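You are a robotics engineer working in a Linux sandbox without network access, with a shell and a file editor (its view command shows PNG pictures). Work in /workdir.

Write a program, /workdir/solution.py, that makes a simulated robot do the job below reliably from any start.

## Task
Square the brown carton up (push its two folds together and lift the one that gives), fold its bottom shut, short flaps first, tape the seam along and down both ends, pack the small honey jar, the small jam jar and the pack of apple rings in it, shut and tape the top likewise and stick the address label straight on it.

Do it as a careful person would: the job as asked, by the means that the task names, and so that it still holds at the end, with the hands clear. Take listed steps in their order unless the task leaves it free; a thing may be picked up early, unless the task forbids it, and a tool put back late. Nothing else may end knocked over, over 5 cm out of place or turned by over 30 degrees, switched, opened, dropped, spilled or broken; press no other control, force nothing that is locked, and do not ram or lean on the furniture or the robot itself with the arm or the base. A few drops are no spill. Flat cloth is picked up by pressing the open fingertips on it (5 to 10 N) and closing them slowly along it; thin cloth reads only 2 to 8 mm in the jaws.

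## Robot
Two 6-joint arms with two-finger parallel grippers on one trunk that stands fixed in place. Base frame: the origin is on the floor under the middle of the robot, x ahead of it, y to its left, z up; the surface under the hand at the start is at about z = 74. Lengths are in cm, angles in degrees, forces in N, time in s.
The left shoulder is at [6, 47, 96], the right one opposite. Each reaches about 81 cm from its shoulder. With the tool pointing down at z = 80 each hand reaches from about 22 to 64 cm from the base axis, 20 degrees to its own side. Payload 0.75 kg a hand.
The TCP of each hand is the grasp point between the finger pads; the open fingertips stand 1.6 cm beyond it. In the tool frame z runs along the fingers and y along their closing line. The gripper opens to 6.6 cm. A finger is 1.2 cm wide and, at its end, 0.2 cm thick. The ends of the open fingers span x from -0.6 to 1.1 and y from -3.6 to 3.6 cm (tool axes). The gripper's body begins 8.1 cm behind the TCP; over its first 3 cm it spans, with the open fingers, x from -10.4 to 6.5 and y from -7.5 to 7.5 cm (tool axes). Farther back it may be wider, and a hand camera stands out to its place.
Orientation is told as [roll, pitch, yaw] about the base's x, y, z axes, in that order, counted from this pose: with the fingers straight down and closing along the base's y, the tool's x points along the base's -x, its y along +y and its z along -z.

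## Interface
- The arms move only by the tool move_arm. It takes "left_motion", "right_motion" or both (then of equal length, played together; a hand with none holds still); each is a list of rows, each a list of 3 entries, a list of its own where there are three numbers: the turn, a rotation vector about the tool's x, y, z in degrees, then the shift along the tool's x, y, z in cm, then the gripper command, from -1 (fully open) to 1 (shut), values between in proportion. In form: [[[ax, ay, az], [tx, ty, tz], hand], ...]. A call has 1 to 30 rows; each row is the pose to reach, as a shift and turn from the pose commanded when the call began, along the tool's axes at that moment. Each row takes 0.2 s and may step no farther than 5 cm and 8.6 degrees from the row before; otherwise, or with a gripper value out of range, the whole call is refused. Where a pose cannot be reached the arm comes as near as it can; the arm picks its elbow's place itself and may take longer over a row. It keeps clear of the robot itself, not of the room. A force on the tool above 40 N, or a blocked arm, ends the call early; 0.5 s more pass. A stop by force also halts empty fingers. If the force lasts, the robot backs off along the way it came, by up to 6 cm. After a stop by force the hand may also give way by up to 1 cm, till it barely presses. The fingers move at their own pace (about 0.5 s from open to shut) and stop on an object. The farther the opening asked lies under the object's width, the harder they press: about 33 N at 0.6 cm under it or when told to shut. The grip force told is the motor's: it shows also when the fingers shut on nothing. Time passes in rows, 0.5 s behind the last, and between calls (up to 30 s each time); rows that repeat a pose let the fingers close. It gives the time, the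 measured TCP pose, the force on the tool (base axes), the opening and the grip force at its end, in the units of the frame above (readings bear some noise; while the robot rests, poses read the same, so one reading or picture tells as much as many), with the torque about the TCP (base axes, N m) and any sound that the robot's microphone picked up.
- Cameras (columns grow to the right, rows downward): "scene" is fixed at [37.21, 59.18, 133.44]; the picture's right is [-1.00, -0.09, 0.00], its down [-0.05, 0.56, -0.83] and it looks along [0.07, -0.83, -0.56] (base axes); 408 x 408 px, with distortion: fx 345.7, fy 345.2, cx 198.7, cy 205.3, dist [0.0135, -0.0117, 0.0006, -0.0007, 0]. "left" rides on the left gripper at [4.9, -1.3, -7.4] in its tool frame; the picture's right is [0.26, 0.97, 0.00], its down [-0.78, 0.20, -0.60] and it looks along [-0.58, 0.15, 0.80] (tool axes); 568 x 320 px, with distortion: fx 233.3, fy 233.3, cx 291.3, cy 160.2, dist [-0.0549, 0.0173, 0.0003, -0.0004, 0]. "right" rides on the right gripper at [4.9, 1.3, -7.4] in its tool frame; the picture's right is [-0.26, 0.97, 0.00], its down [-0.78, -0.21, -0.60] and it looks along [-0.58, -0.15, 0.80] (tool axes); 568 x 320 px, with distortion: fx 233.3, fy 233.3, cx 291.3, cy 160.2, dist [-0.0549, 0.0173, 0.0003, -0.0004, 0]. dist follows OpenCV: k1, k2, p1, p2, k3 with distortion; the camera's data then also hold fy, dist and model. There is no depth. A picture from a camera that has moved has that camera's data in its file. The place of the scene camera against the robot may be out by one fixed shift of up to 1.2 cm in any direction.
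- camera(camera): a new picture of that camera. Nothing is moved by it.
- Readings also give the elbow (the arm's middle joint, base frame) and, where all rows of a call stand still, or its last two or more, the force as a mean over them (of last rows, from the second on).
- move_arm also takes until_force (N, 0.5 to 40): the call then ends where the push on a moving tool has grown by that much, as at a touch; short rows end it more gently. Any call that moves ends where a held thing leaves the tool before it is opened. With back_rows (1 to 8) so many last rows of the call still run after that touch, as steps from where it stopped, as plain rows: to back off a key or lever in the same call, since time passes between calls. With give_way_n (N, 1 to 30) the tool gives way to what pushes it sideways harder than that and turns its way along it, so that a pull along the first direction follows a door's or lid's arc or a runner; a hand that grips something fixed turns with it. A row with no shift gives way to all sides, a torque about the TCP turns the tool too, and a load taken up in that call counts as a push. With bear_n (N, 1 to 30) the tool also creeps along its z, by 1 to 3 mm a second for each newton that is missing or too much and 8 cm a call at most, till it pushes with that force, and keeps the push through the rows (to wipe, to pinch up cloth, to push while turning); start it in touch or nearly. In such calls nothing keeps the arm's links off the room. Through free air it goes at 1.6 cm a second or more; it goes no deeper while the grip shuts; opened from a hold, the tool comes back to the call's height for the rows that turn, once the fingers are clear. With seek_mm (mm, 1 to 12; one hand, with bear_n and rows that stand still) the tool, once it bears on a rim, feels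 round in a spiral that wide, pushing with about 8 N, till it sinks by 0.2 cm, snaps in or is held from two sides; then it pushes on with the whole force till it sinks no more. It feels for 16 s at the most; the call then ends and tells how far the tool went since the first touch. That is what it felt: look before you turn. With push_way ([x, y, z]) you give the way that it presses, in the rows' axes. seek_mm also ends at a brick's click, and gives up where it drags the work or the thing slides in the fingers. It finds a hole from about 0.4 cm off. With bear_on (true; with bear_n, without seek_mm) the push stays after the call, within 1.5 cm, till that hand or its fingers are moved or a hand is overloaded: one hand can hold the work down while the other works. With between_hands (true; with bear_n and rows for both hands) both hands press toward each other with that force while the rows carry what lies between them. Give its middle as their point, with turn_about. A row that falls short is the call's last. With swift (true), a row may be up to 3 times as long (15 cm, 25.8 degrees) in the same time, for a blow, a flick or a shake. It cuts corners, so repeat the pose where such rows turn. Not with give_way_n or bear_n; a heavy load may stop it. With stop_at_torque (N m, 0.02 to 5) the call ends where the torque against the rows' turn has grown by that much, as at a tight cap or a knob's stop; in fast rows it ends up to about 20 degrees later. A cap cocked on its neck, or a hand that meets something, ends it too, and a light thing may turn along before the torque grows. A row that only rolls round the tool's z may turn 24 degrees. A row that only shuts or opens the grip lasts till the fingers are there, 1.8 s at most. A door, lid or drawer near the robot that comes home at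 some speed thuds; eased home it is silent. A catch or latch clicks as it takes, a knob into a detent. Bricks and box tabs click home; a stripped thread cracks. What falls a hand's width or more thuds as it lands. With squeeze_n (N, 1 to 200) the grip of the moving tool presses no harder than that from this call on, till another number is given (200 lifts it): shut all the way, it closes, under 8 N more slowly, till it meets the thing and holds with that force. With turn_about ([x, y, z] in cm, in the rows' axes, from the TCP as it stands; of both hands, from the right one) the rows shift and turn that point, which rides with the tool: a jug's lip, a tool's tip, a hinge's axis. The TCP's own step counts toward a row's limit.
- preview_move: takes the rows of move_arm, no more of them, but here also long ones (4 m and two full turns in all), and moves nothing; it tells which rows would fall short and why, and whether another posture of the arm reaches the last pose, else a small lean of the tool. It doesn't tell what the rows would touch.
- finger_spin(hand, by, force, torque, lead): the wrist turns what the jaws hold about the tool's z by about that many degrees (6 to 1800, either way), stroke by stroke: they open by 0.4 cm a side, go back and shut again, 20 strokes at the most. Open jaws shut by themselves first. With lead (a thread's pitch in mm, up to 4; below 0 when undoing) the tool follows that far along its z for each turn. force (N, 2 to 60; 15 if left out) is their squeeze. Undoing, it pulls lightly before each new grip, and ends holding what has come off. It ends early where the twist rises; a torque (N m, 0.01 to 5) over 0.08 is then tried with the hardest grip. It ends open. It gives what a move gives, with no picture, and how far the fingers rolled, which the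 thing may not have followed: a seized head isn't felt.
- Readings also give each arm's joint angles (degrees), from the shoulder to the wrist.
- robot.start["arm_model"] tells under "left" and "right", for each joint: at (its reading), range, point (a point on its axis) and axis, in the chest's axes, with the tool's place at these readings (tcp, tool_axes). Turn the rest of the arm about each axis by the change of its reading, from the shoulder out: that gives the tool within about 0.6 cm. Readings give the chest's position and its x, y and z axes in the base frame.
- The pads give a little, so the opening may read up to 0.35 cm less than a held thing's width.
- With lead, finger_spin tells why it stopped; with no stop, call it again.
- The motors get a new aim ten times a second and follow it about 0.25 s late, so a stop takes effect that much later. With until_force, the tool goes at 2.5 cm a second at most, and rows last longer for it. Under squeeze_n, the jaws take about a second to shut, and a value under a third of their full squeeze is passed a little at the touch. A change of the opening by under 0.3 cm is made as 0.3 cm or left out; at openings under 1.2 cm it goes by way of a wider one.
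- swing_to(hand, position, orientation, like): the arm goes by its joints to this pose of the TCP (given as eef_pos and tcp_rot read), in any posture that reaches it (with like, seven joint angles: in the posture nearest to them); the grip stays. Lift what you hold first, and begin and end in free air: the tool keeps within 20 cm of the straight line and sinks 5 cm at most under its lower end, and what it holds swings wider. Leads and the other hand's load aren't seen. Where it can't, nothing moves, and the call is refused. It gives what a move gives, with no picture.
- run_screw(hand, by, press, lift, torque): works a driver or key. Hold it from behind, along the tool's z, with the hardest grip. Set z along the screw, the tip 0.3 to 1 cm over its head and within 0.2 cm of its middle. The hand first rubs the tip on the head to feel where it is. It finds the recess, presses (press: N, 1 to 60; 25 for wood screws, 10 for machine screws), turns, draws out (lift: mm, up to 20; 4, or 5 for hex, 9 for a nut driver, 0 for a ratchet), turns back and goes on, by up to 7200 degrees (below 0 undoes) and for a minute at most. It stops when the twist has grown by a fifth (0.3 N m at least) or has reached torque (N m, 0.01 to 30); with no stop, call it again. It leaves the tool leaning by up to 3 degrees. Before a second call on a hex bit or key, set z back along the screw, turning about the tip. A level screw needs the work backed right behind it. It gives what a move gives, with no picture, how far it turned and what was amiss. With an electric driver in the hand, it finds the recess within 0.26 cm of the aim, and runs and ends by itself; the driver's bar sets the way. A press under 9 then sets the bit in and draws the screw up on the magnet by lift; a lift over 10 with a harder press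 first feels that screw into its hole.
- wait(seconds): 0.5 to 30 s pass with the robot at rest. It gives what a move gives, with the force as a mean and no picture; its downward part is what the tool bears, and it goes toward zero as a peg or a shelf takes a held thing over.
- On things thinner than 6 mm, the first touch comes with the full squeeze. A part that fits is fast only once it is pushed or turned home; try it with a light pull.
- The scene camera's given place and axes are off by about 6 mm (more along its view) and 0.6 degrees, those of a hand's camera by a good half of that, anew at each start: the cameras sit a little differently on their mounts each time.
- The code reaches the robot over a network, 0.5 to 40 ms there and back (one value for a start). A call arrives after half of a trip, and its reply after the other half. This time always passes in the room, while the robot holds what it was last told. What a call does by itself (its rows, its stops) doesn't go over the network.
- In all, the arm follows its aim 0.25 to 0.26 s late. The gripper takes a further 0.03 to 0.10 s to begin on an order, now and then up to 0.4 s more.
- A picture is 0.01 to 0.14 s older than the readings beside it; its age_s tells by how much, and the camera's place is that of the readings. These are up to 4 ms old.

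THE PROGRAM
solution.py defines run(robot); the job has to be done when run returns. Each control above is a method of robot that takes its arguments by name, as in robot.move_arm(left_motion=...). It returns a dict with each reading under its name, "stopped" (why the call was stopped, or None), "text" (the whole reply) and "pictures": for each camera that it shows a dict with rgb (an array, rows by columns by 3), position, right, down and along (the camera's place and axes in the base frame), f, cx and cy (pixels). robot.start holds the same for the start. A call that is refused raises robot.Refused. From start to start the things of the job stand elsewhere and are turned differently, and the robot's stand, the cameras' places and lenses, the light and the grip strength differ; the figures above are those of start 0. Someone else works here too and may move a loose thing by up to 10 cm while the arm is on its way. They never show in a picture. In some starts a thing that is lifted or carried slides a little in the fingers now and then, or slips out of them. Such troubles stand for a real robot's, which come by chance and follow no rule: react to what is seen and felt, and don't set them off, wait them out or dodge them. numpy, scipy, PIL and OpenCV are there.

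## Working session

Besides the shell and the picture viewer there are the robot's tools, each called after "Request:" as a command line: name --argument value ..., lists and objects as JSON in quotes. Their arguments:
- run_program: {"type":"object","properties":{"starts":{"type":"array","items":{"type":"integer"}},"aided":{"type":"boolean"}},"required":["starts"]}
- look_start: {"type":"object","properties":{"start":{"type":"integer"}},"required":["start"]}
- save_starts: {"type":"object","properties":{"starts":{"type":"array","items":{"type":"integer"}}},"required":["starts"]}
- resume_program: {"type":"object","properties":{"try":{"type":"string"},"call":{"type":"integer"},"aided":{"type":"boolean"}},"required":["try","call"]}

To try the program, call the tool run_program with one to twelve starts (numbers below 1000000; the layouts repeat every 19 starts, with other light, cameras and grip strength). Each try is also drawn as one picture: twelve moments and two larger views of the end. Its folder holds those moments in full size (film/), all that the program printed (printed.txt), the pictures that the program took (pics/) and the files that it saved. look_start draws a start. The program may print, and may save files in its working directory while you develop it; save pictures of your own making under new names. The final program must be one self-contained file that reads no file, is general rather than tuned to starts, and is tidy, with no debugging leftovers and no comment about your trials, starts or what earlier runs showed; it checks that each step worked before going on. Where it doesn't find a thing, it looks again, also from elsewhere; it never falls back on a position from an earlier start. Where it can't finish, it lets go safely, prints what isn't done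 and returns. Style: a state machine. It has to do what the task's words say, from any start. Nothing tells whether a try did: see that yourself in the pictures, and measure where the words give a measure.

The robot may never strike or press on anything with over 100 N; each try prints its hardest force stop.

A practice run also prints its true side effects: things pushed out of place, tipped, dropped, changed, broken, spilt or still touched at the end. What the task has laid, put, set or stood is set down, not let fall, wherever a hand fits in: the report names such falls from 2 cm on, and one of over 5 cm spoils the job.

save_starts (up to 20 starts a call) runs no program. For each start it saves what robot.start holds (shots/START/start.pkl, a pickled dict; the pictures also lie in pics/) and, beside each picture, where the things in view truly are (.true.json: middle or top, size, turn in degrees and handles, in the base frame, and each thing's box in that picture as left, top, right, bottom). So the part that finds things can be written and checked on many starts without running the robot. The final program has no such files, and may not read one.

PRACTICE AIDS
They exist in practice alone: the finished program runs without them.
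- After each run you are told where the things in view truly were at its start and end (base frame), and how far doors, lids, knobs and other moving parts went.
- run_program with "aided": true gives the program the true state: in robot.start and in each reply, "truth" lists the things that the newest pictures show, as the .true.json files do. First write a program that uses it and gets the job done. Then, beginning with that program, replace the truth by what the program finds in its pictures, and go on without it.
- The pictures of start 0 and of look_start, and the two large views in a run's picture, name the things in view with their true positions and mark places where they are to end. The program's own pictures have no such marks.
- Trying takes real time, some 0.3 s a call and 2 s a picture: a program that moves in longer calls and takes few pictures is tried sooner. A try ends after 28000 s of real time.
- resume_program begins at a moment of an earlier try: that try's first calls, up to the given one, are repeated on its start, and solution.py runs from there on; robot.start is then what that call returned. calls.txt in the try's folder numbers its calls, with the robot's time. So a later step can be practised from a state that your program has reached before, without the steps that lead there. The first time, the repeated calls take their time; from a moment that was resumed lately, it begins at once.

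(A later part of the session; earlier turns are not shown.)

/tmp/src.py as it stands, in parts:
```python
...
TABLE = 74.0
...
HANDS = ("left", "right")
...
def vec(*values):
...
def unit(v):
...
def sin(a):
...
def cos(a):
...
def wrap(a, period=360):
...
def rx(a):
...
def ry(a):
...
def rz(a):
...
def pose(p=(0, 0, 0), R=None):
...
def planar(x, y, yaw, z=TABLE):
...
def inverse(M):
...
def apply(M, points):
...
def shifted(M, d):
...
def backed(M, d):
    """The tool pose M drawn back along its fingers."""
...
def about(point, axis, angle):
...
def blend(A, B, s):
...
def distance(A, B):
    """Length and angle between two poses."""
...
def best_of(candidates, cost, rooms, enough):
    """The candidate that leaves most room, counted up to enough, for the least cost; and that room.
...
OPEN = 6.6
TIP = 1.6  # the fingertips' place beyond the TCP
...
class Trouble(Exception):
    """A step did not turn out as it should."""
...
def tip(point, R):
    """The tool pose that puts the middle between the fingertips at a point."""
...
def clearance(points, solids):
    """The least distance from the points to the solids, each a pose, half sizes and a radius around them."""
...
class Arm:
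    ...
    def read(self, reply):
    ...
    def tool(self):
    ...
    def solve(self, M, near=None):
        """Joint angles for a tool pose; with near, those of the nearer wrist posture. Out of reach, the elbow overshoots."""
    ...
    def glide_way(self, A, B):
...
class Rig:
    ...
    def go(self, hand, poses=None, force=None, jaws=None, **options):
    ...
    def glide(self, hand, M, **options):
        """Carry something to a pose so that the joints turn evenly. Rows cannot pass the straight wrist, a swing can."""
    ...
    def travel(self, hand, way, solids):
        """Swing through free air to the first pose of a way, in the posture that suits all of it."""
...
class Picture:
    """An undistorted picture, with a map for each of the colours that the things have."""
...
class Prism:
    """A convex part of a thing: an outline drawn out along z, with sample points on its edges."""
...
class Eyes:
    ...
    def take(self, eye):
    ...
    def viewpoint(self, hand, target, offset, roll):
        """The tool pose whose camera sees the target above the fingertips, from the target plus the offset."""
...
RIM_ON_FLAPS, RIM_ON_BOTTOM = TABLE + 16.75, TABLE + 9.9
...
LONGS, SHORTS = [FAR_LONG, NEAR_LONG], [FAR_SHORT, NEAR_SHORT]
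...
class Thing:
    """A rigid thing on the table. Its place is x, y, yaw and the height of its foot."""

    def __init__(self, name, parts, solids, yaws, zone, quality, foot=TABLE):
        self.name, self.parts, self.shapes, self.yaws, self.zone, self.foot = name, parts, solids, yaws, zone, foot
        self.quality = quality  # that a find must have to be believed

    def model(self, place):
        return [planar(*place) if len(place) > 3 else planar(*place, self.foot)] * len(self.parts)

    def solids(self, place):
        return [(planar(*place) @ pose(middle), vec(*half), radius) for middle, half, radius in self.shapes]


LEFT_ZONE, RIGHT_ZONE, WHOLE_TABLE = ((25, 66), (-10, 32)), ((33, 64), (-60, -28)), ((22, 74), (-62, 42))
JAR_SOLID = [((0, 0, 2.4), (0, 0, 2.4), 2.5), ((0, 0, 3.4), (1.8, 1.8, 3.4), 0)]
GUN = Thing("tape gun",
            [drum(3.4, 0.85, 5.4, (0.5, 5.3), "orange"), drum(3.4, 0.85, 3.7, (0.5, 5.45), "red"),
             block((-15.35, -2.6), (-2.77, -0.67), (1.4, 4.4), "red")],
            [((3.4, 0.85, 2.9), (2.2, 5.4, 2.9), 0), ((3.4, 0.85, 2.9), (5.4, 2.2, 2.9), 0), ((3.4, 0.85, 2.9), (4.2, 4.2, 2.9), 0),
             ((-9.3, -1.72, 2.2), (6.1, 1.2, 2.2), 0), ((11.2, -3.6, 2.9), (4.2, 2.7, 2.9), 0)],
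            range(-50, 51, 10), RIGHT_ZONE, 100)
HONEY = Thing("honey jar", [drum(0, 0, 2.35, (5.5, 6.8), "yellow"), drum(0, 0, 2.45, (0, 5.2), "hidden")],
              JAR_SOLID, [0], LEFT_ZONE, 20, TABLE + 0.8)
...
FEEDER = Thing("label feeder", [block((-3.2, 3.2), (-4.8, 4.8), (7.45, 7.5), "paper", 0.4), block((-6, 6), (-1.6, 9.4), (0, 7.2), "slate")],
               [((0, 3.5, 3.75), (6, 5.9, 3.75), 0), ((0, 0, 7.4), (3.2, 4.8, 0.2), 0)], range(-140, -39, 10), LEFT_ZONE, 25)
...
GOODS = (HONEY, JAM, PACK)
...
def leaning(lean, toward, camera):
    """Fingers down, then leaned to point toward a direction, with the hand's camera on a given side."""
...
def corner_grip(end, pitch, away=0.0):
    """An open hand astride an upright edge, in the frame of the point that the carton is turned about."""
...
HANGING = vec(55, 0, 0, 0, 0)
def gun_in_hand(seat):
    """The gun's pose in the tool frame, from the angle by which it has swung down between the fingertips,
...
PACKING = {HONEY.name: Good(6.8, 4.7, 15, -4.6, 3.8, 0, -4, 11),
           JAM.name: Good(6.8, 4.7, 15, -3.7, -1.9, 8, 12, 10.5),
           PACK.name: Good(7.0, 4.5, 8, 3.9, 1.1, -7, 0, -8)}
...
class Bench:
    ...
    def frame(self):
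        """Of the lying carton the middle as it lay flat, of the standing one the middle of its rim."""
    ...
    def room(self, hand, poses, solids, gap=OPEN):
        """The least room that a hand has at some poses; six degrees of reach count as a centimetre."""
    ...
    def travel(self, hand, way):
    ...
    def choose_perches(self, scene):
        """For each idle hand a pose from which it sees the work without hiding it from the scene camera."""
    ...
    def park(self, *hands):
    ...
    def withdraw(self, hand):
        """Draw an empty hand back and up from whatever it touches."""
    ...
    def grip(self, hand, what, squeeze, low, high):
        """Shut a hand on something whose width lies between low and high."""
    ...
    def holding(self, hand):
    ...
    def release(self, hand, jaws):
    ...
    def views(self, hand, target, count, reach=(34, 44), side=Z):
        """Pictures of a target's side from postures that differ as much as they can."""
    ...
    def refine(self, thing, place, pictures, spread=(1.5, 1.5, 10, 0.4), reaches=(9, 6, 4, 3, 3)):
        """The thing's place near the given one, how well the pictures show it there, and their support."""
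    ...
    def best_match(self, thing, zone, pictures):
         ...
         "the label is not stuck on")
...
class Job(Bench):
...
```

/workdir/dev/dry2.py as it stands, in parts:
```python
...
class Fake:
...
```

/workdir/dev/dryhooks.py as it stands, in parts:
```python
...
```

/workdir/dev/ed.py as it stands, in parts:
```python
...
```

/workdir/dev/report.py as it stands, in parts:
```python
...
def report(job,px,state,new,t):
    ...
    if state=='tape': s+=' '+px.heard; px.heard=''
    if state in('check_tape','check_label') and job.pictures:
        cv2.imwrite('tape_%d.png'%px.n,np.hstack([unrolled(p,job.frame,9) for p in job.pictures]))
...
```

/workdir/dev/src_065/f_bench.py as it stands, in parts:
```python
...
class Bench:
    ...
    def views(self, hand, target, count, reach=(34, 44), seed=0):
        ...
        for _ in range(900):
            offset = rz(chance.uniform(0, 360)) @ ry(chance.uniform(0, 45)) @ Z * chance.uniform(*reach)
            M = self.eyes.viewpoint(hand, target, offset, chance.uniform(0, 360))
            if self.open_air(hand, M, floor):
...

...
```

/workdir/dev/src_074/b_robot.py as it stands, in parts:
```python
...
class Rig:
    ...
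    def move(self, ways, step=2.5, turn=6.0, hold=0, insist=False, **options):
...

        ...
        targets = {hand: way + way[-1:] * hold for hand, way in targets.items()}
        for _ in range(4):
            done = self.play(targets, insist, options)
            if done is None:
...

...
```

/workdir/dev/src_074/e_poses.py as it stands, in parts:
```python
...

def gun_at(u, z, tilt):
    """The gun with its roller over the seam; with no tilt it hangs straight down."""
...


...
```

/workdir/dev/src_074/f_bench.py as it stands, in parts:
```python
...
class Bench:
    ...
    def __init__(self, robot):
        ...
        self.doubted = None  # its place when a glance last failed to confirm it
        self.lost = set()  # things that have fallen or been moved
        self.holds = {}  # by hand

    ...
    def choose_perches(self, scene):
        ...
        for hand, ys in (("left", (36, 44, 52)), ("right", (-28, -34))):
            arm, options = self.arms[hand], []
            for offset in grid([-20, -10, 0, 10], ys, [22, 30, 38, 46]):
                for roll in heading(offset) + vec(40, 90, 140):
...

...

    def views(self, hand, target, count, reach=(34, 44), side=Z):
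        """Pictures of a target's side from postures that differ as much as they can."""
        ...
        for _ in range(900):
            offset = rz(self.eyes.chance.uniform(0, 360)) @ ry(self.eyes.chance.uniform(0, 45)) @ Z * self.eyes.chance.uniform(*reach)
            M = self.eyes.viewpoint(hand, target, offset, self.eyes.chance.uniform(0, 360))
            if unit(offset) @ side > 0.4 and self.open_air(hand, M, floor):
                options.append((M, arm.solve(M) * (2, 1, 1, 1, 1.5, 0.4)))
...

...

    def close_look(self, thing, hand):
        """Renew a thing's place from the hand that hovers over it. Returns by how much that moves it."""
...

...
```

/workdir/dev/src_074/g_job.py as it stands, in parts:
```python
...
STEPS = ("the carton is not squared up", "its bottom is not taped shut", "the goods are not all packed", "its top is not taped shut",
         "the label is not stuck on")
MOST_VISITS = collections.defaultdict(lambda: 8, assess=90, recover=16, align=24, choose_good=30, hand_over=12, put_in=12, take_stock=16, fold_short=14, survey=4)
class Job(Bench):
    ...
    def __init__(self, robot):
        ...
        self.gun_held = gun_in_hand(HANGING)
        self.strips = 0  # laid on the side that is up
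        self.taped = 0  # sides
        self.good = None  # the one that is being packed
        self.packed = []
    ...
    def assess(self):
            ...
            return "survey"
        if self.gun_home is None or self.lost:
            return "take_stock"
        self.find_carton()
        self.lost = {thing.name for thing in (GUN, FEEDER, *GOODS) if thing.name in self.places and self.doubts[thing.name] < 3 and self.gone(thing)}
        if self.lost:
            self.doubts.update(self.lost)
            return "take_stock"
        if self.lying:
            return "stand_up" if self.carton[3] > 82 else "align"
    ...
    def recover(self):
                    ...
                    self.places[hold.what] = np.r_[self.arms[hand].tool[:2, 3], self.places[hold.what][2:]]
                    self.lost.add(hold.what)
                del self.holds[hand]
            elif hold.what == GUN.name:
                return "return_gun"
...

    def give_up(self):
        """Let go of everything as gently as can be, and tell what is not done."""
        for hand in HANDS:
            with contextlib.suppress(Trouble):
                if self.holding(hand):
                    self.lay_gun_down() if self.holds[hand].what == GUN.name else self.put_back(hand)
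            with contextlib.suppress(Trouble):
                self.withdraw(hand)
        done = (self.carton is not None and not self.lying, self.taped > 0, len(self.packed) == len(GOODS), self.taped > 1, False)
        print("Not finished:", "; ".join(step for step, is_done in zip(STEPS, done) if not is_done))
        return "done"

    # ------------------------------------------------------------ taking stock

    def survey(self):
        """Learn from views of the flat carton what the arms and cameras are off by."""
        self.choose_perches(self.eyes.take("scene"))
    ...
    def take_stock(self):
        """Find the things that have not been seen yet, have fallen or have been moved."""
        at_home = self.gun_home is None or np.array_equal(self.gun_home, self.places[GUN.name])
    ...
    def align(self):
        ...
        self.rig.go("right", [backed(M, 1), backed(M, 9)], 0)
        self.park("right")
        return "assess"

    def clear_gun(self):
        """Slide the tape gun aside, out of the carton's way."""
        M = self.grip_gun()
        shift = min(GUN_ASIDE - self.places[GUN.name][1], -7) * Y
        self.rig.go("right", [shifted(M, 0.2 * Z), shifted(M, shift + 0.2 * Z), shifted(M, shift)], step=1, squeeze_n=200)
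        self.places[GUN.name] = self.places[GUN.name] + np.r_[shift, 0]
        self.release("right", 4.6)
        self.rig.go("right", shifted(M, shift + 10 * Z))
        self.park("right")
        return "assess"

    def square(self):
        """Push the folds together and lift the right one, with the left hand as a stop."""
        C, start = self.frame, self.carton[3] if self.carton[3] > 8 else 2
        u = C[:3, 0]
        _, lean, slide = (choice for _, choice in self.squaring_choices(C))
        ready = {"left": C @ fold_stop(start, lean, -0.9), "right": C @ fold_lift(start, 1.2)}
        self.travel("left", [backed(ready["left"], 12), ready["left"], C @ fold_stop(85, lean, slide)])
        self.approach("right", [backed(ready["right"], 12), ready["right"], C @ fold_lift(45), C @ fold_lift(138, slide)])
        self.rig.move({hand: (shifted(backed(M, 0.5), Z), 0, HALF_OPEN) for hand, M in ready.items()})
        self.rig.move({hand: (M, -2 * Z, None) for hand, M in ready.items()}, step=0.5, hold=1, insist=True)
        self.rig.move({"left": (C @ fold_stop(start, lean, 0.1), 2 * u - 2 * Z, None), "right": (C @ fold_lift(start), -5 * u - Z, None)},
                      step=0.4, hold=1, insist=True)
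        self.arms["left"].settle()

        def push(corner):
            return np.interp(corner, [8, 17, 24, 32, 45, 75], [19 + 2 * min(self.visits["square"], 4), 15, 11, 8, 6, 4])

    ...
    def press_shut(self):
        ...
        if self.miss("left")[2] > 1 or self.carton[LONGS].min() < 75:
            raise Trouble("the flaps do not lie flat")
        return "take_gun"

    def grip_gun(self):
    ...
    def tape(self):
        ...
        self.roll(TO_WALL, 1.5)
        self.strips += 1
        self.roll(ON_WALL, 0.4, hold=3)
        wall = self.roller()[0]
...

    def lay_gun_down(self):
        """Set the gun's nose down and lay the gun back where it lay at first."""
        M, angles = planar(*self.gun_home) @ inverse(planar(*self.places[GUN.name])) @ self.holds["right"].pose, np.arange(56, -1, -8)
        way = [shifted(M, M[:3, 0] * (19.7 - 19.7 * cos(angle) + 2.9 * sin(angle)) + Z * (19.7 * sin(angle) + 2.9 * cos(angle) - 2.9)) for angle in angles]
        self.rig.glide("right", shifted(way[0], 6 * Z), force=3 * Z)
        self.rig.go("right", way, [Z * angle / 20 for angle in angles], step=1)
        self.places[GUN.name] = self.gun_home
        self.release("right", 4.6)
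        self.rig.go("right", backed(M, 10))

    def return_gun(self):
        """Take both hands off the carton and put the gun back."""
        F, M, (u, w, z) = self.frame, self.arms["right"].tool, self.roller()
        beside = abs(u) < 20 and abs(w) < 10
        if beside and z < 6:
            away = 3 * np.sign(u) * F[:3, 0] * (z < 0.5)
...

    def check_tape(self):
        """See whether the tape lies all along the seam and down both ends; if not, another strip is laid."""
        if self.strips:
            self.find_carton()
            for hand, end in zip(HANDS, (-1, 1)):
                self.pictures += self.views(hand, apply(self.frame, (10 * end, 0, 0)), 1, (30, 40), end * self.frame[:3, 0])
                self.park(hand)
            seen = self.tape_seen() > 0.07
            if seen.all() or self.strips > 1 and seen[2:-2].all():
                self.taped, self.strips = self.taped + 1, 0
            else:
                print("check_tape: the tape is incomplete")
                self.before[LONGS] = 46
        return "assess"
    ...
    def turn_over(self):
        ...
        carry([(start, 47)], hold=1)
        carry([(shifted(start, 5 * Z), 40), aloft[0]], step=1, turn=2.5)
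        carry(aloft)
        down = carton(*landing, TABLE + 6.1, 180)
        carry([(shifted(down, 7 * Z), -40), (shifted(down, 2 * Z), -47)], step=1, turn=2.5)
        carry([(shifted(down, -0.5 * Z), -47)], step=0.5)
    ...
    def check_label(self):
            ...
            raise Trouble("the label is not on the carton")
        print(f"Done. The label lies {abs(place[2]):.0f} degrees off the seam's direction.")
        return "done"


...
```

```bash
cd /workdir; cat > /tmp/bl.py <<'E'
exec(open('/workdir/dev/vlib.py').read())
for run in sorted(glob.glob('/workdir/runs/074_start*')):
    run=run.split('/')[-1]; log=pickle.load(open('/workdir/runs/%s/log.pkl'%run,'rb')); print(run,end='')
    for e in log:
        if e['state']=='turn_over' and e['kind']=='move_arm' and e['who'][-1:] in(['turn_over:1865'],['turn_over:1866']):
            r=e['reply']; q=np.delete(r['left_joint angles'],2)*vec(-1,1,1,-1,1,-1)
            print('\t',e['n'],'t%.1f'%r['clock'],f1(r['left_eef_pos']),'F',f0(r['left_force']),'T',r['left_wrist_torque'],'q',f0(q),(r['stopped'] or '')[11:40])
E
python3 /tmp/bl.py
```

```text
074_start20	 358 t564.4 (39.5 -7.7 85.7) F (-13 37 5) T [0.04, 0.38, -0.43] q (-50 49 63 -44 47 -105) 
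	 359 t569.3 (36.4 -4.9 96.9) F (4 2 -4) T [0.14, -0.06, 0.08] q (-46 34 97 -123 56 -38) 
074_start21	 397 t589.5 (39.0 -6.5 85.0) F (-8 30 7) T [0.3, 0.44, -0.88] q (-50 45 70 -43 41 -106) 
	 398 t594.5 (35.8 -4.9 96.5) F (-1 11 2) T [0.18, -0.15, -0.12] q (-46 34 98 -122 57 -38) 
074_start24074_start26	 351 t543.0 (38.9 -5.5 86.2) F (-8 33 7) T [0.14, 0.63, -0.78] q (-48 44 72 -51 44 -98) 
	 352 t548.0 (39.1 -3.3 98.8) F (-1 12 2) T [0.24, 0.01, -0.02] q (-44 34 98 -128 59 -34) 
074_start27	 378 t585.1 (41.3 -6.6 86.3) F (-10 32 5) T [0.03, 0.42, -0.41] q (-46 50 60 -48 51 -108) 
	 379 t587.4 (40.3 -6.3 86.8) F (-7 8 2) T [-0.02, -0.06, 0.21] q (-45 47 70 -66 48 -94) row 9 (left hand): the arm wa
	 380 t588.8 (39.8 -6.2 87.0) F (-6 6 0) T [-0.04, -0.03, 0.14] q (-45 46 76 -78 46 -83) row 5 (left hand): the arm wa
	 381 t590.6 (39.9 -5.2 91.1) F (-4 6 0) T [-0.15, 0.07, -0.09] q (-43 41 85 -98 48 -64) row 7 (left hand): the arm wa
	 382 t592.8 (39.2 -3.6 100.2) F (2 6 -6) T [0.36, -0.17, -0.26] q (-43 34 96 -127 60 -40) 
074_start28	 479 t709.8 (38.7 -6.6 85.7) F (-1 18 -3) T [0.11, 0.23, -0.29] q (-50 45 70 -46 42 -105) 
	 480 t714.7 (36.4 -4.8 97.8) F (-2 10 3) T [0.2, -0.07, 0.23] q (-46 34 98 -123 57 -39) 
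074_start29	 435 t640.8 (38.0 -5.7 84.8) F (-11 34 6) T [0.08, 0.43, -0.32] q (-50 44 73 -45 41 -104) 
	 436 t645.8 (36.0 -4.5 96.5) F (-1 6 1) T [0.2, -0.05, -0.15] q (-46 34 98 -122 57 -38) 
074_start31	 414 t640.7 (39.1 -7.2 86.2) F (0 19 -2) T [0.15, 0.35, -0.52] q (-50 45 68 -46 42 -107) 
	 415 t645.6 (37.0 -4.4 97.9) F (-1 9 2) T [0.28, -0.07, 0.17] q (-46 34 98 -124 58 -39) 
074_start33	 393 t607.0 (39.1 -5.5 85.8) F (-14 36 4) T [0.0, 0.29, -0.02] q (-49 43 73 -48 41 -101) 
	 394 t611.9 (37.8 -4.0 98.1) F (0 7 2) T [0.19, 0.01, 0.01] q (-45 34 98 -126 58 -34) 
074_start34	 360 t572.0 (38.9 -6.0 86.1) F (-4 25 4) T [0.32, 0.46, -0.63] q (-49 43 73 -48 41 -103) 
	 361 t577.0 (37.6 -3.7 98.0) F (-1 8 2) T [0.24, -0.03, 0.09] q (-45 33 99 -125 58 -36) 
074_start37	 366 t558.6 (40.5 -6.4 85.8) F (-6 28 -2) T [0.15, 0.36, -0.22] q (-48 47 67 -47 44 -105) 
	 367 t560.9 (39.4 -6.0 85.8) F (-7 6 0) T [0.0, -0.09, 0.21] q (-47 45 75 -67 42 -88) row 9 (left hand): the arm wa
	 368 t562.5 (39.3 -5.6 88.0) F (-6 7 1) T [-0.07, 0.14, -0.15] q (-46 42 81 -79 41 -77) row 6 (left hand): the arm wa
	 369 t565.5 (39.0 -3.8 99.5) F (-0 14 0) T [0.34, -0.17, -0.23] q (-44 33 96 -125 58 -36) 
074_start51	 416 t629.7 (40.0 -7.8 86.2) F (-6 27 6) T [0.37, 0.49, -0.62] q (-49 48 64 -46 44 -107) 
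	 417 t632.0 (38.9 -7.3 86.2) F (-2 5 -1) T [0.08, -0.01, 0.18] q (-48 46 73 -66 42 -91) row 9 (left hand): the arm wa
	 418 t635.8 (37.6 -3.8 99.2) F (4 0 -5) T [0.24, -0.05, -0.08] q (-45 33 99 -128 59 -36) 
```

```bash
cd /workdir; cat > /tmp/bl2.py <<'E'
exec(open('/workdir/dev/vlib.py').read())
for run in ('074_start27','074_start37','074_start51','074_start26','074_start20'):
    lg=Log(run,'turn_over',0); job=lg.job; start=job.frame@pose(-6*Z); a=job.arms['left']
    W=[start@corner_grip(-1,47),shifted(start,5*Z)@corner_grip(-1,40),pose((39,-15,98),rz(-45))@corner_grip(-1,0)]
    q=a.solve(W[0],vec(-48,47,67,-47,44,-105)); print(run,job.carton[:3],q)
    P=[]
    for A,B in zip(W,W[1:]):
        n=int(max(distance(A,B)[0],distance(A,B)[1]/2.5)+.999); P+=[blend(A,B,s) for s in np.linspace(0,1,n+1)[1:]]
    Q=np.array(list(itertools.accumulate(P,lambda q,M:a.solve(M,q),initial=q))); print('  dq4',f1(np.diff(Q[:,3]))); print('  dq6',f1(np.diff(Q[:,5]))); print('  q4',f0(Q[:,3])); print('  q5',f0(Q[:,4]))
E
python3 /tmp/bl2.py; python3 dev/calls.py 074_start27 377 384; grep -n "blocked" runs/0[67]*/full.txt | grep -v turn_over | cut -c1-170 | head
```

```text
074_start27 [ 40.73 -18.13 -52.61] [ -48.62   49.83   59.83  -43.37   47.95 -107.39]
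  dq4 (-1.7 -1.7 -1.7 -1.7 -1.6 -4.3 -4.5 -4.7 -4.8 -4.9 -4.8 -4.8 -4.7 -4.5 -4.3 -4.1 -3.9 -3.7 -3.5 -3.3 -3.1 -2.9)
  dq6 (1.3 1.2 1.2 1.1 1.1 4.0 4.2 4.3 4.4 4.4 4.4 4.3 4.2 4.0 3.8 3.6 3.4 3.1 2.9 2.6 2.4 2.2)
  q4 (-43 -45 -47 -49 -50 -52 -56 -61 -65 -70 -75 -80 -85 -89 -94 -98 -102 -106 -110 -114 -117 -120 -123)
  q5 (48 48 48 48 48 48 47 45 44 44 44 43 44 44 45 46 47 49 50 52 54 55 57)
074_start37 [ 40.29 -17.57 -49.66] [ -49.67   46.17   67.11  -44.62   42.78 -107.66]
  dq4 (-1.8 -1.8 -1.8 -1.8 -1.7 -4.7 -4.8 -4.9 -5.0 -5.0 -4.9 -4.7 -4.6 -4.3 -4.1 -3.9 -3.6 -3.4 -3.2 -3.0 -2.8 -2.6)
  dq6 (1.4 1.4 1.3 1.3 1.2 4.3 4.5 4.6 4.6 4.6 4.5 4.3 4.1 3.9 3.7 3.4 3.1 2.9 2.6 2.4 2.2 2.0)
  q4 (-45 -46 -48 -50 -52 -54 -58 -63 -68 -73 -78 -83 -88 -92 -96 -101 -104 -108 -111 -115 -118 -120 -123)
  q5 (43 43 43 43 43 43 42 41 41 40 41 41 42 42 43 45 46 48 50 51 53 55 57)
074_start51 [ 39.85 -18.59 -51.61] [ -50.32   47.89   63.85  -44.52   44.9  -107.83]
  dq4 (-1.8 -1.8 -1.8 -1.7 -1.7 -4.6 -4.8 -4.9 -5.0 -5.0 -4.9 -4.8 -4.7 -4.5 -4.2 -4.0 -3.8 -3.5 -3.3 -3.1 -2.9 -2.7)
  dq6 (1.4 1.3 1.3 1.2 1.2 4.3 4.4 4.5 4.6 4.6 4.5 4.4 4.2 4.0 3.8 3.5 3.2 3.0 2.7 2.5 2.3 2.1)
  q4 (-45 -46 -48 -50 -52 -53 -58 -63 -68 -72 -77 -82 -87 -92 -96 -101 -105 -108 -112 -115 -118 -121 -124)
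  q5 (45 45 45 45 45 45 44 43 42 42 42 42 42 43 44 45 47 48 50 52 54 56 58)
074_start26 [ 38.8  -16.95 -51.35] [ -49.87   43.38   72.32  -47.37   42.19 -103.55]
  dq4 (-1.8 -1.8 -1.8 -1.7 -1.7 -4.5 -4.7 -4.8 -4.8 -4.7 -4.7 -4.5 -4.4 -4.2 -4.0 -3.8 -3.5 -3.3 -3.1 -2.9 -2.8 -2.6)
  dq6 (1.4 1.3 1.3 1.2 1.2 4.1 4.3 4.3 4.3 4.3 4.2 4.1 3.9 3.7 3.4 3.2 3.0 2.7 2.5 2.3 2.1 1.9)
  q4 (-47 -49 -51 -53 -54 -56 -61 -65 -70 -75 -80 -84 -89 -93 -97 -101 -105 -109 -112 -115 -118 -121 -123)
  q5 (42 42 42 43 43 43 42 42 41 41 41 42 42 43 44 46 47 49 50 52 54 56 58)
074_start20 [ 39.48 -18.04 -54.09] [ -49.57   48.26   63.26  -45.     47.21 -105.22]
  dq4 (-1.7 -1.7 -1.7 -1.7 -1.6 -4.3 -4.5 -4.6 -4.7 -4.8 -4.8 -4.7 -4.6 -4.5 -4.3 -4.1 -3.9 -3.7 -3.5 -3.3 -3.1 -2.9)
  dq6 (1.2 1.2 1.2 1.1 1.1 3.9 4.1 4.2 4.3 4.3 4.3 4.2 4.1 3.9 3.7 3.5 3.3 3.0 2.8 2.6 2.4 2.2)
  q4 (-45 -47 -48 -50 -52 -53 -58 -62 -67 -72 -76 -81 -86 -91 -95 -99 -103 -107 -111 -115 -118 -121 -124)
  q5 (47 47 47 47 48 48 46 45 44 44 44 44 44 44 45 46 47 49 50 52 54 56 58)
377 move turn_over:1863 | l (40.1 -8.0 84.3) miss(0.2 0.7 -0.5) F(-12 19 6) ff(0 0 0) g6.6 | r (42.0 -28.5 84.8) miss(0.4 -0.9 0.0) F(-8 -12 4) ff(0 0 0) g6.6
378 move carry:1855 | l (40.3 -8.1 84.3) miss(0.4 0.6 -0.4) F(-10 32 5) ff(0 -12 0) g6.6 | r (42.3 -28.5 84.8) miss(0.6 -1.0 0.0) F(-4 -24 1) ff(-0 12 0) g6.6
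379 move carry:1855 | l (38.9 -7.9 84.7) miss(0.0 0.0 0.0) F(-7 8 2) ff(0 0 0) g6.6 | r (41.7 -27.0 90.8) miss(0.0 0.0 0.0) F(2 -2 -2) ff(0 0 0) g6.6
380 move carry:1855 | l (38.1 -7.8 84.8) miss(0.0 0.0 0.0) F(-6 6 0) ff(0 0 0) g6.6 | r (41.5 -26.1 92.6) miss(0.0 0.0 0.0) F(-1 0 -1) ff(0 0 0) g6.6
381 move carry:1855 | l (37.8 -7.1 89.0) miss(0.0 0.0 0.0) F(-4 6 0) ff(0 0 0) g6.6 | r (42.0 -25.8 94.6) miss(0.0 0.0 0.0) F(5 -0 -2) ff(0 0 0) g6.6
382 move carry:1855 | l (36.4 -6.2 98.5) miss(-0.4 -0.4 0.5) F(2 6 -6) ff(2 -12 0) g6.6 | r (41.8 -24.9 99.0) miss(0.7 -0.6 1.0) F(-2 -16 3) ff(-2 12 0) g6.6
383 move carry:1855 | l (42.1 -5.5 98.7) miss(1.1 0.3 0.9) F(3 13 -4) ff(-2 -12 0) g6.6 | r (36.6 -24.1 98.9) miss(-0.4 0.1 0.7) F(-2 -12 2) ff(2 12 -0) g6.6
384 move carry:1855 | l (42.2 -5.6 99.3) miss(1.0 0.2 1.3) F(6 11 -4) ff(-2 -12 0) g6.6 | r (36.6 -24.2 98.6) miss(-0.3 0.0 0.6) F(-3 -12 2) ff(2 12 -0) g6.6
runs/066_start11/full.txt:8:  !! 138 square:1492 row 10 (left hand): the arm was blocked (hand on something outside); the commanded pose is now the measured one
runs/066_start11/full.txt:10:>> square: stopped in row 10 (left hand): the arm was blocked (hand on something outside); the commanded pose is now the measured one
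runs/069_start20/full.txt:21:  !! 186 overbend:1583 row 10 (left hand): the arm was blocked; the commanded pose is now the measured one
```

```bash
cd /workdir; cat > /tmp/e1.py <<'E'
exec(open('/workdir/dev/ed.py').read())
# things
sub('d','''    def __init__(self, name, parts, solids, yaws, zone, quality, foot=TABLE):
        self.name, self.parts, self.shapes, self.yaws, self.zone, self.foot = name, parts, solids, yaws, zone, foot
        self.quality = quality  # that a find must have to be believed

    def model(self, place):
        return [planar(*place) if len(place) > 3 else planar(*place, self.foot)] * len(self.parts)

    def solids(self, place):
        return [(planar(*place) @ pose(middle), vec(*half), radius) for middle, half, radius in self.shapes]
''','''    def __init__(self, name, parts, solids, yaws, zone, quality, foot=TABLE, lie=np.eye(4)):
        self.name, self.parts, self.shapes, self.yaws, self.zone, self.foot = name, parts, solids, yaws, zone, foot
        self.quality = quality  # that a find must have to be believed
        self.lie = lie  # how it is turned over

    def model(self, place):
        return [planar(*np.r_[place, self.foot][:4]) @ self.lie] * len(self.parts)

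    def solids(self, place):
        return [(self.model(place)[0] @ pose(middle), vec(*half), radius) for middle, half, radius in self.shapes]
''')
sub('d','''((22, 74), (-62, 42))''','''((22, 74), (-78, 42))''')
sub('d','''             ((-9.3, -1.72, 2.2), (6.1, 1.2, 2.2), 0), ((11.2, -3.6, 2.9), (4.2, 2.7, 2.9), 0)],
            range(-50, 51, 10), RIGHT_ZONE, 100)
''','''             ((11.2, -3.6, 2.9), (4.2, 2.7, 2.9), 0), ((-9.3, -1.72, 2.2), (6.1, 1.2, 2.2), 0)],
            range(-50, 51, 10), RIGHT_ZONE, 100)
GUN_PLATE = Prism([(-3.9, -3.5), (14.2, -5.8), (14.6, -4.9), (6.7, 2.1), (-3.9, 2.1)], 0, 0.4, "hidden")
FALLEN_GUNS = [Thing(GUN.name, GUN.parts + [GUN_PLATE], GUN.shapes, range(-180, 180, 20), WHOLE_TABLE, 70, lie=lie)
               for lie in (np.eye(4), pose(2.7 * Z, ry(-3.7) @ rx(180)) @ pose(-2.9 * Z))]
''')
E
python3 /tmp/e1.py; cat > /tmp/ff.py <<'E'
exec(open('/workdir/dev/vlib.py').read())
ims=[]
for run,a,b,mid in (('066_start6',252,268,(45.6,-45)),('074_start24',355,388,(58,-41.6)),('074_start24',389,424,(58,-41.6))):
    lg=Log(run,'take_stock',1); job=lg.job; P=lg.pics(None,a,b); job.lost.add(GUN.name)
    t=[t for p in P for t in p.truth if 'gun' in t['name']][0]; print(run,len(P),apply(job.dev_T,t['centre']),t['yaw'])
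    best=None
    for gun in FALLEN_GUNS:
        t0=time.time(); place,q=job.best_match(gun,[(max(m-32,22),min(m+32,74)) for m in mid],P); print('  ',place,q,'%.0fs'%(time.time()-t0),job.refine(gun,place,P)[2].tolist())
        if best is None or q>best[0]: best=q,gun,place
    _,gun,place=best
    S=job.refine(gun,place,P)[2]
    ims+=[draw(P[i],gun.parts,gun.model(place),1) for i in np.argsort(-S[:,1])[:2]]
sheet(ims,2)
E
python3 /tmp/ff.py
```

```text
066_start6 5 [ 35.93 -32.02  76.7 ] -34.0Traceback (most recent call last):
  File "/tmp/ff.py", line 8, in <module>
    t0=time.time(); place,q=job.best_match(gun,[(max(m-32,22),min(m+32,74)) for m in mid],P); print('  ',place,q,'%.0fs'%(time.time()-t0),job.refine(gun,place,P)[2].tolist())
                            ~~~~~~~~~~~~~~^^^^^^^^^^^^^^^^^^^^^^^^^^^^^^^^^^^^^^^^^^^^^^^^^^
  File "/tmp/src.py", line 1284, in best_match
    place = best(search(thing.parts, thing.model, zone, thing.yaws, pictures, 3 + len(taken)))[0]
                 ~~~~~~^^^^^^^^^^^^^^^^^^^^^^^^^^^^^^^^^^^^^^^^^^^^^^^^^^^^^^^^^^^^^^^^^^^^^^
  File "/tmp/src.py", line 753, in search
    while len(found) < count and scores.max() > -99:
                                 ~~~~~~~~~~^^
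    return umr_maximum(a, axis, None, out, keepdims, initial, where)
ValueError: zero-size array to reduction operation maximum which has no identity
```

```bash
cd /workdir; sed -i 's/\[(max(m-32,22),min(m+32,74)) for m in mid\]/[np.clip((m-32,m+32),*e) for m,e in zip(mid,WHOLE_TABLE)]/' /tmp/ff.py; python3 /tmp/ff.py
```

```text
066_start6 5 [ 35.93 -32.02  76.7 ] -34.0
   [  47.09  -73.18 -139.64   74.01] 0.9016666372974713 9s [[0, 16], [0, 0], [0, 12], [4, 29], [15, 71]]
   [ 36.38 -32.18 -34.02  74.12] 142.63602579278245 10s [[74, 67], [32, 43], [65, 73], [71, 54]]
074_start24 10 [ 47.02 -66.17  76.7 ] 127.0
   [ 47.14 -67.03 108.73  73.66] 5.280475798528608 18s [[0, 0], [0, 40], [0, 0], [36, 135], [0, 3], [0, 0], [0, 0], [0, 0], [37, 117], [45, 77]]
   [ 46.53 -67.45 124.78  73.4 ] 23.2023630802709 18s [[0, 0], [4, 23], [0, 0], [65, 90], [0, 3], [0, 0], [0, 0], [0, 0], [47, 54], [52, 59]]
074_start24 10 [ 46.11 -67.57  76.7 ] 124.0
   [ 46.22 -67.6  102.83  73.91] 16.357697325566466 20s [[0, 0], [40, 114], [0, 0], [3, 58], [45, 147], [0, 0], [14, 81], [24, 97], [32, 87], [26, 145]]
   [ 45.72 -67.66 122.94  74.08] 80.38441943920033 19s [[0, 0], [41, 60], [0, 0], [2, 19], [73, 82], [0, 0], [13, 39], [41, 57], [60, 63], [75, 88]]
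```

```bash
cd /workdir; cat > /tmp/e2.py <<'E'
exec(open('/workdir/dev/ed.py').read())
sub('e','''def gun_at(u, z, tilt):''','''def handle_grip(G, along, lean):
    """A hand on the handle of the gun that lies at G. Its camera is on that side of the handle which has to end up behind."""
    ahead = unit(G[:3, 0] * (1, 1, 0))
    return tip(apply(G, (along, -1.72, 2.9)) - 0.5 * Z, leaning(lean, ahead, -ahead * G[2, 2]))


def gun_at(u, z, tilt):''')
sub('f','''        self.lost = set()  # things that have fallen or been moved
''','''        self.lost = set()  # things that are no longer at their places
''')
sub('f','''    def views(self, hand, target, count, reach=(34, 44), side=Z):''','''    def views(self, hand, target, count, reach=(34, 44), side=Z, scatter=0):''')
sub('f','''            M = self.eyes.viewpoint(hand, target, offset, self.eyes.chance.uniform(0, 360))
''','''            M = self.eyes.viewpoint(hand, target + scatter * chance.uniform((-1, -1, 0), (1, 1, 0)), offset, chance.uniform(0, 360))
''')
sub('f','''            offset = rz(self.eyes.chance.uniform(0, 360)) @ ry(self.eyes.chance.uniform(0, 45)) @ Z * self.eyes.chance.uniform(*reach)
''','''            offset = rz(chance.uniform(0, 360)) @ ry(chance.uniform(0, 45)) @ Z * chance.uniform(*reach)
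''')
sub('f','''        arm, options = self.arms[hand], []
        floor = 93''','''        arm, chance, options = self.arms[hand], self.eyes.chance, []
        floor = 93''')
sub('f','''    def close_look(self, thing, hand):''','''    def find_fallen(self, kinds, hand):
        """Look all around where a thing fell, then closely at the likeliest spot. Returns which of its kinds lies there."""
        place = self.places[kinds[0].name]
        for span, count in ((32, 7), (5, 4)):
            pictures = [self.eyes.take("scene")] + self.views(hand, vec(*place[:2], 78), count, scatter=span / 2)
            zone = [np.clip((middle - span, middle + span), *limits) for middle, limits in zip(place, WHOLE_TABLE)]
            kind, place, quality = max(((kind, *self.best_match(kind, zone, pictures)) for kind in kinds), key=lambda option: option[2])
        if quality < kind.quality:
            raise Trouble(f"the fallen {kind.name} is not found")
        self.places[kind.name] = place
        return kind

    def close_look(self, thing, hand):''')
sub('g','''         "the label is not stuck on")''','''         "the label is not stuck on", "the tape gun is not back in its place")''')
sub('g','''        self.strips = 0  # laid on the side that is up
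        self.taped = 0  # sides
''','''        self.gun_fallen = False
        self.strips = 0  # laid on the side that is up
        self.fresh_tape = False  # whether the last of them is still to be checked
        self.taped = 0  # sides
        self.labelled = False
''')
sub('g','''        if self.gun_home is None or self.lost:
            return "take_stock"
        self.find_carton()
        self.lost = {thing.name for thing in (GUN, FEEDER, *GOODS) if thing.name in self.places and self.doubts[thing.name] < 3 and self.gone(thing)}
        if self.lost:
            self.doubts.update(self.lost)
            return "take_stock"
''','''        if self.labelled:
            return "fetch_gun" if self.gun_fallen else "done"
        if self.gun_home is None or self.lost:
            return "take_stock"
        self.find_carton()
        if self.fresh_tape:
            return "check_tape"
        if self.gun_fallen and self.taped < 2:
            return "fetch_gun"
        needed = [FEEDER, *GOODS] + [GUN] * (self.taped < 2)
        self.lost = {thing.name for thing in needed if thing.name in self.places and self.doubts[thing.name] < 3 and self.gone(thing)}
        if self.lost:
            self.doubts.update(self.lost)
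            return "take_stock"
''')
sub('g','''                    self.lost.add(hold.what)
                del self.holds[hand]
''','''                self.gun_fallen |= hold.what == GUN.name
                self.lost |= {hold.what} & set(PACKING)
                del self.holds[hand]
''')
method('g','give_up','''
    def give_up(self):
        """Let go of everything as gently as can be, and tell what is not done."""
        for hand in HANDS:
            with contextlib.suppress(Trouble):
                if self.holding(hand) and self.holds[hand].what == GUN.name:
                    self.lay_gun_down()
                elif self.holding(hand):
                    self.put_back(hand)
            with contextlib.suppress(Trouble):
                self.withdraw(hand)
        done = (self.carton is not None and not self.lying, self.taped > 0, len(self.packed) == len(GOODS), self.taped > 1,
                self.labelled, not self.gun_fallen)
        print("Not finished:", "; ".join(step for step, is_done in zip(STEPS, done) if not is_done))
        return "done"
''')
sub('g','''        """Find the things that have not been seen yet, have fallen or have been moved."""''','''        """Find the things that have not been seen yet or are no longer at their places."""''')
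sub('g','''            raise Trouble("the flaps do not lie flat")
''','''            raise Trouble("the flaps do not lie flat")
        self.before[LONGS] = 46
''')
sub('g','''        self.strips += 1
''','''        self.strips, self.fresh_tape = self.strips + 1, True
''')
method('g','lay_gun_down','''
    def lay_gun_down(self):
        """Set the gun's nose down and lay the gun back where it lay at first. One that hangs freely is swung forward for that."""
        home = planar(*self.gun_home)
        M = home @ inverse(planar(*self.places[GUN.name])) @ self.holds["right"].pose
        ahead, length = M[:3, 0] * np.sign(M[:3, 0] @ home[:3, 0]), 15.3 - apply(inverse(home), M[:3, 3])[0]
        angles = np.arange(72 if self.gun_fallen else 56, -1, -8)
        way = [shifted(about(apply(M, TIP * Z), np.cross(ahead, Z), self.gun_fallen * angle / 2) @ M,
                       ahead * (length - length * cos(angle) + 2.9 * sin(angle)) + Z * (length * sin(angle) + 2.9 * cos(angle) - 2.9)) for angle in angles]
        self.rig.glide("right", shifted(way[0], 6 * Z), force=3 * Z)
        self.rig.go("right", way, [Z * angle / 20 for angle in angles], step=1)
        self.places[GUN.name] = self.gun_home
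        self.release("right", 4.6)
        self.rig.go("right", backed(M, 10))
''')
sub('g','''        beside = abs(u) < 20 and abs(w) < 10
''','''        beside = abs(u) < 20 and abs(w) < 10 and not self.gun_fallen
''')
sub('g','''        self.park("right")
        return "check_tape"
''','''        self.park("right")
        return "assess"

    def fetch_gun(self):
        """Lift the fallen gun by the end of its handle. It then hangs straight down, and can be laid back right side up."""
        gun = self.find_fallen(FALLEN_GUNS, "right")
        place = self.places[GUN.name]
        if gun is FALLEN_GUNS[0] and np.all(abs(wrap(place - self.gun_home)[:3]) < (3, 3, 15)):
            self.gun_fallen = False
            self.park("right")
            return "assess"
        G, solids = gun.model(place)[0], self.around(GUN)

        def rooms(option):
            M = handle_grip(G, *option)
            yield self.room("right", [M, backed(M, 6)], solids + gun.solids(place)[:-1], 4.6)

        (along, lean), room = best_of(itertools.product((-9, -10.5, -12, -13.5), range(-45, 46, 15)),
                                      lambda option: abs(option[0] + 10.5) / 10 + abs(option[1]) / 60, rooms, 1.2)
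        if room < -0.5 or clearance(np.linspace((*place[:2], 80), (*self.gun_home[:2], 80)), solids) < 2:
            raise Trouble("there is no room to fetch the tape gun")
        M, top = handle_grip(G, along, lean), shifted(handle_grip(G, along, 0), -along * G[:3, 0] + (16 - along) * Z)
        self.travel("right", [backed(M, 10), M, top])
        M = self.close_look(gun, "right") @ M
        self.rig.go("right", [backed(M, 6), M], jaws=4.6, step=1.5)
        self.grip("right", GUN.name, 15, 1.7, 2.9)
        self.holds["right"] = self.holds["right"]._replace(pose=handle_grip(planar(*self.places[GUN.name]), along, 0))
        self.rig.go("right", [shifted(M, 6 * Z), top], 3 * Z, step=1)
        return "return_gun"
''')
method('g','check_tape','''
    def check_tape(self):
        """See whether the tape lies all along the seam and down both ends; if not, another strip is laid."""
        for hand, end in zip(HANDS, (-1, 1)):
            self.pictures += self.views(hand, apply(self.frame, (10 * end, 0, 0)), 1, (30, 40), end * self.frame[:3, 0])
            self.park(hand)
        seen, self.fresh_tape = self.tape_seen() > 0.13, False
        if seen.all() or self.strips > 1 and seen[2:-2].all():
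            self.taped, self.strips = self.taped + 1, 0
        else:
            print("check_tape: the tape is incomplete")
        return "assess"
''')
sub('g','''aloft[0]], step=1, turn=2.5)''','''aloft[0]], step=1, turn=1.4)''')
sub('g','''(shifted(down, 2 * Z), -47)], step=1, turn=2.5)''','''(shifted(down, 2 * Z), -47)], step=1, turn=2)''')
sub('b','''        for _ in range(4):
            done = self.play''','''        for _ in range(6):
            done = self.play''')
sub('g','''        print(f"Done. The label lies {abs(place[2]):.0f} degrees off the seam's direction.")
        return "done"
''','''        print(f"The label lies {abs(place[2]):.0f} degrees off the seam's direction.")
        self.labelled = True
        return "assess"
''')
E
python3 /tmp/e2.py; sed -i 's/    def check_label(s): return .done./    def check_label(s): s.labelled=True; return "assess"/' dev/dry2.py
cat > dev/dryfetch.py <<'E'
"""kinematic dry run of fetch_gun for random fallen places"""
src=open('/workdir/dev/dry2.py').read().split("for st in (range(19)")[0]; import sys; sys.argv=['x','0']; exec(src)
rng=np.random.default_rng(1)
for k in range(40):
    st=k%19; f=Fake(); job=f.job=Dry(f); f.state='park'; job.choose_perches(Picture('scene',ST0['pictures']['scene'])); job.park(*HANDS)
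    job.places={k:np.array(v) for k,v in LAY[st]['places'].items()}; job.gun_home=job.places[GUN.name]; job.eyes.take=lambda eye:None
    job.carton=vec(39,-17,-50,RIM_ON_FLAPS,90,46,84,46,84); job.gun_fallen=True
    kind=FALLEN_GUNS[k%2]
    while 1:
        place=vec(rng.uniform(33,62),rng.uniform(-70,-28),rng.uniform(-180,180),74)
        pts=np.vstack([apply(kind.model(place)[0],p.points) for p in kind.parts])
        if clearance(pts,job.around(GUN))>0: break
    def ff(kinds,hand): job.places[GUN.name]=place; return kind
    job.find_fallen=ff; f.without=lambda:[GUN]; out=[]
    try:
        for state in('fetch_gun','return_gun'):
            f.state=state; f.reset(); new=job.step(state)
            bad=['%s %.1f@%s'%(k,*v) for k,v in f.worst.items() if v[0]<{'eas':-4,'lim':-1,'q5':10,'roo':-0.1,'han':.8,'jum':15,'unr':0}[k[:3] if k[:2]!='q5' else 'q5']]
            if bad: out.append(state+str(bad))
            if new=='assess': break
    except Exception as e: out.append('FAIL %s %r %s'%(state,e,[x.lineno for x in traceback.extract_tb(e.__traceback__)][2:]))
    print(k,place[:3].round(),job.gun_home[:3].round(),*out)
E
python3 dev/dryfetch.py 2>&1 | sed -e 's/\. \+/ /g' -e 's/\[ \+/[/g' -e 's/\.\]/]/g'
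```

```text
0 [48 -30 -128] [44 -48 5] FAIL fetch_gun Trouble('there is no room to fetch the tape gun') [1878]
1 [61 -57 -28] [44 -46 3] fetch_gun['easr -6.9@1885'] return_gun['easr -6.9@1857']
2 [57 -53 18] [45 -56 10]
3 [34 -38 14] [44 -44 17]
4 [46 -64 -35] [42 -38 19]
5 [39 -59 90] [51 -54 2]
6 [41 -50 173] [44 -44 6]
7 [41 -63 169] [45 -50 15]
8 [48 -65 44] [52 -45 0]
9 [56 -44 150] [46 -54 -5]
10 [34 -48 -15] [43 -37 10]
11 [35 -43 127] [48 -36 17]
12 [50 -59 122] [46 -50 1]
13 [48 -49 91] [45 -41 17]
14 [56 -62 109] [45 -46 5]
15 [39 -67 128] [43 -42 10]
16 [41 -70 52] [45 -52 5]
17 [54 -35 -79] [49 -53 8]
18 [61 -64 -6] [46 -42 -10] fetch_gun['easr -11.6@1885'] return_gun['easr -11.6@1857']
19 [59 -52 32] [44 -48 5]
20 [34 -42 151] [44 -46 3]
21 [57 -33 58] [45 -56 10]
22 [57 -67 117] [44 -44 17] fetch_gun['easr -7.7@1885'] return_gun['easr -7.7@1857']
23 [38 -54 -66] [42 -38 19]
24 [53 -62 -37] [51 -54 2]
25 [33 -59 -28] [44 -44 6]
26 [36 -43 -43] [45 -50 15]
27 [54 -43 -25] [52 -45 0]
28 [58 -43 112] [46 -54 -5]
29 [43 -47 -109] [43 -37 10]
30 [62 -60 -88] [48 -36 17] fetch_gun['easr -6.5@1885'] return_gun['easr -6.5@1857']
31 [35 -59 95] [46 -50 1]
32 [53 -65 -45] [45 -41 17]
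33 [45 -42 -16] [45 -46 5]
34 [50 -35 82] [43 -42 10]
35 [44 -51 -48] [45 -52 5]
36 [36 -61 -78] [49 -53 8]
37 [42 -57 28] [46 -42 -10]
38 [61 -37 105] [44 -48 5] fetch_gun['easr -11.5@1885'] return_gun['easr -11.5@1857']
39 [55 -45 150] [44 -46 3]
```

```bash
cd /workdir; cat > dev/x_drop.py <<'E'
def experiment(job,px):
    s=job; rng=np.random.default_rng(int(px.start['left_eef_pos'][0]*100)); t0=time.time()
    def step(st):
        px.state=st; new=s.step(st); report(job,px,st,new,time.time()-t0); pickle.dump(px.log,open('log.pkl','wb')); return new
    def gun():
        t=px.seen['red tape gun']; return '%s yaw %.0f tilt %.0f'%(f1(apply(job.dev_T,t['centre'])),t['yaw'],t.get('tilt',0))
    ff=type(s).find_fallen
    def g(self,*a):
        k=ff(self,*a); say('   found',FALLEN_GUNS.index(k),f1(s.places[GUN.name]),'true',gun(),'home',f1(s.gun_home[:3])); return k
    type(s).find_fallen=g
    step('survey'); step('take_stock')
    for k in range(3):
        px.state='drop'; F=planar(39,-17,-50,RIM_ON_FLAPS if rng.random()<.5 else RIM_ON_BOTTOM)
        M=s.grip_gun(); ahead=M[:3,0]; top=shifted(M,25*Z+6*ahead); mode=rng.integers(4)
        s.rig.go("right",[shifted(M,13*Z+4*ahead),top],3*Z,step=1)
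        if mode:
            s.rig.go("right",about(top[:3,3],np.cross(Z,ahead),-25)@top); s.rig.go("right",hold=6,squeeze_n=200)
            way=s.arms['right'].glide_way(s.arms['right'].goal,F@gun_at(17,8,0)@inverse(gun_in_hand(HANGING)))
            s.rig.glide('right',way[max(1,int(len(way)*mode/3)-1)])
        say('DROP',mode,f0(s.arms['right'].tool[:3,3]))
        s.rig.go('right',jaws=OPEN,hold=4,squeeze_n=200)
        state='recover'; s.visits.clear()
        for i in range(14):
            state=step(state)
            if state not in('recover','assess','fetch_gun','return_gun','take_stock') or state=='assess' and not s.gun_fallen: break
        say('RESULT',k,'OK' if not s.gun_fallen else 'FAIL',gun()); _print(k,'OK' if not s.gun_fallen else 'FAIL')
        if s.gun_fallen or time.time()-t0>1700: break
E
python3 dev/build.py quiet=1 exp=dev/x_drop.py
```

```text
(no output)
```

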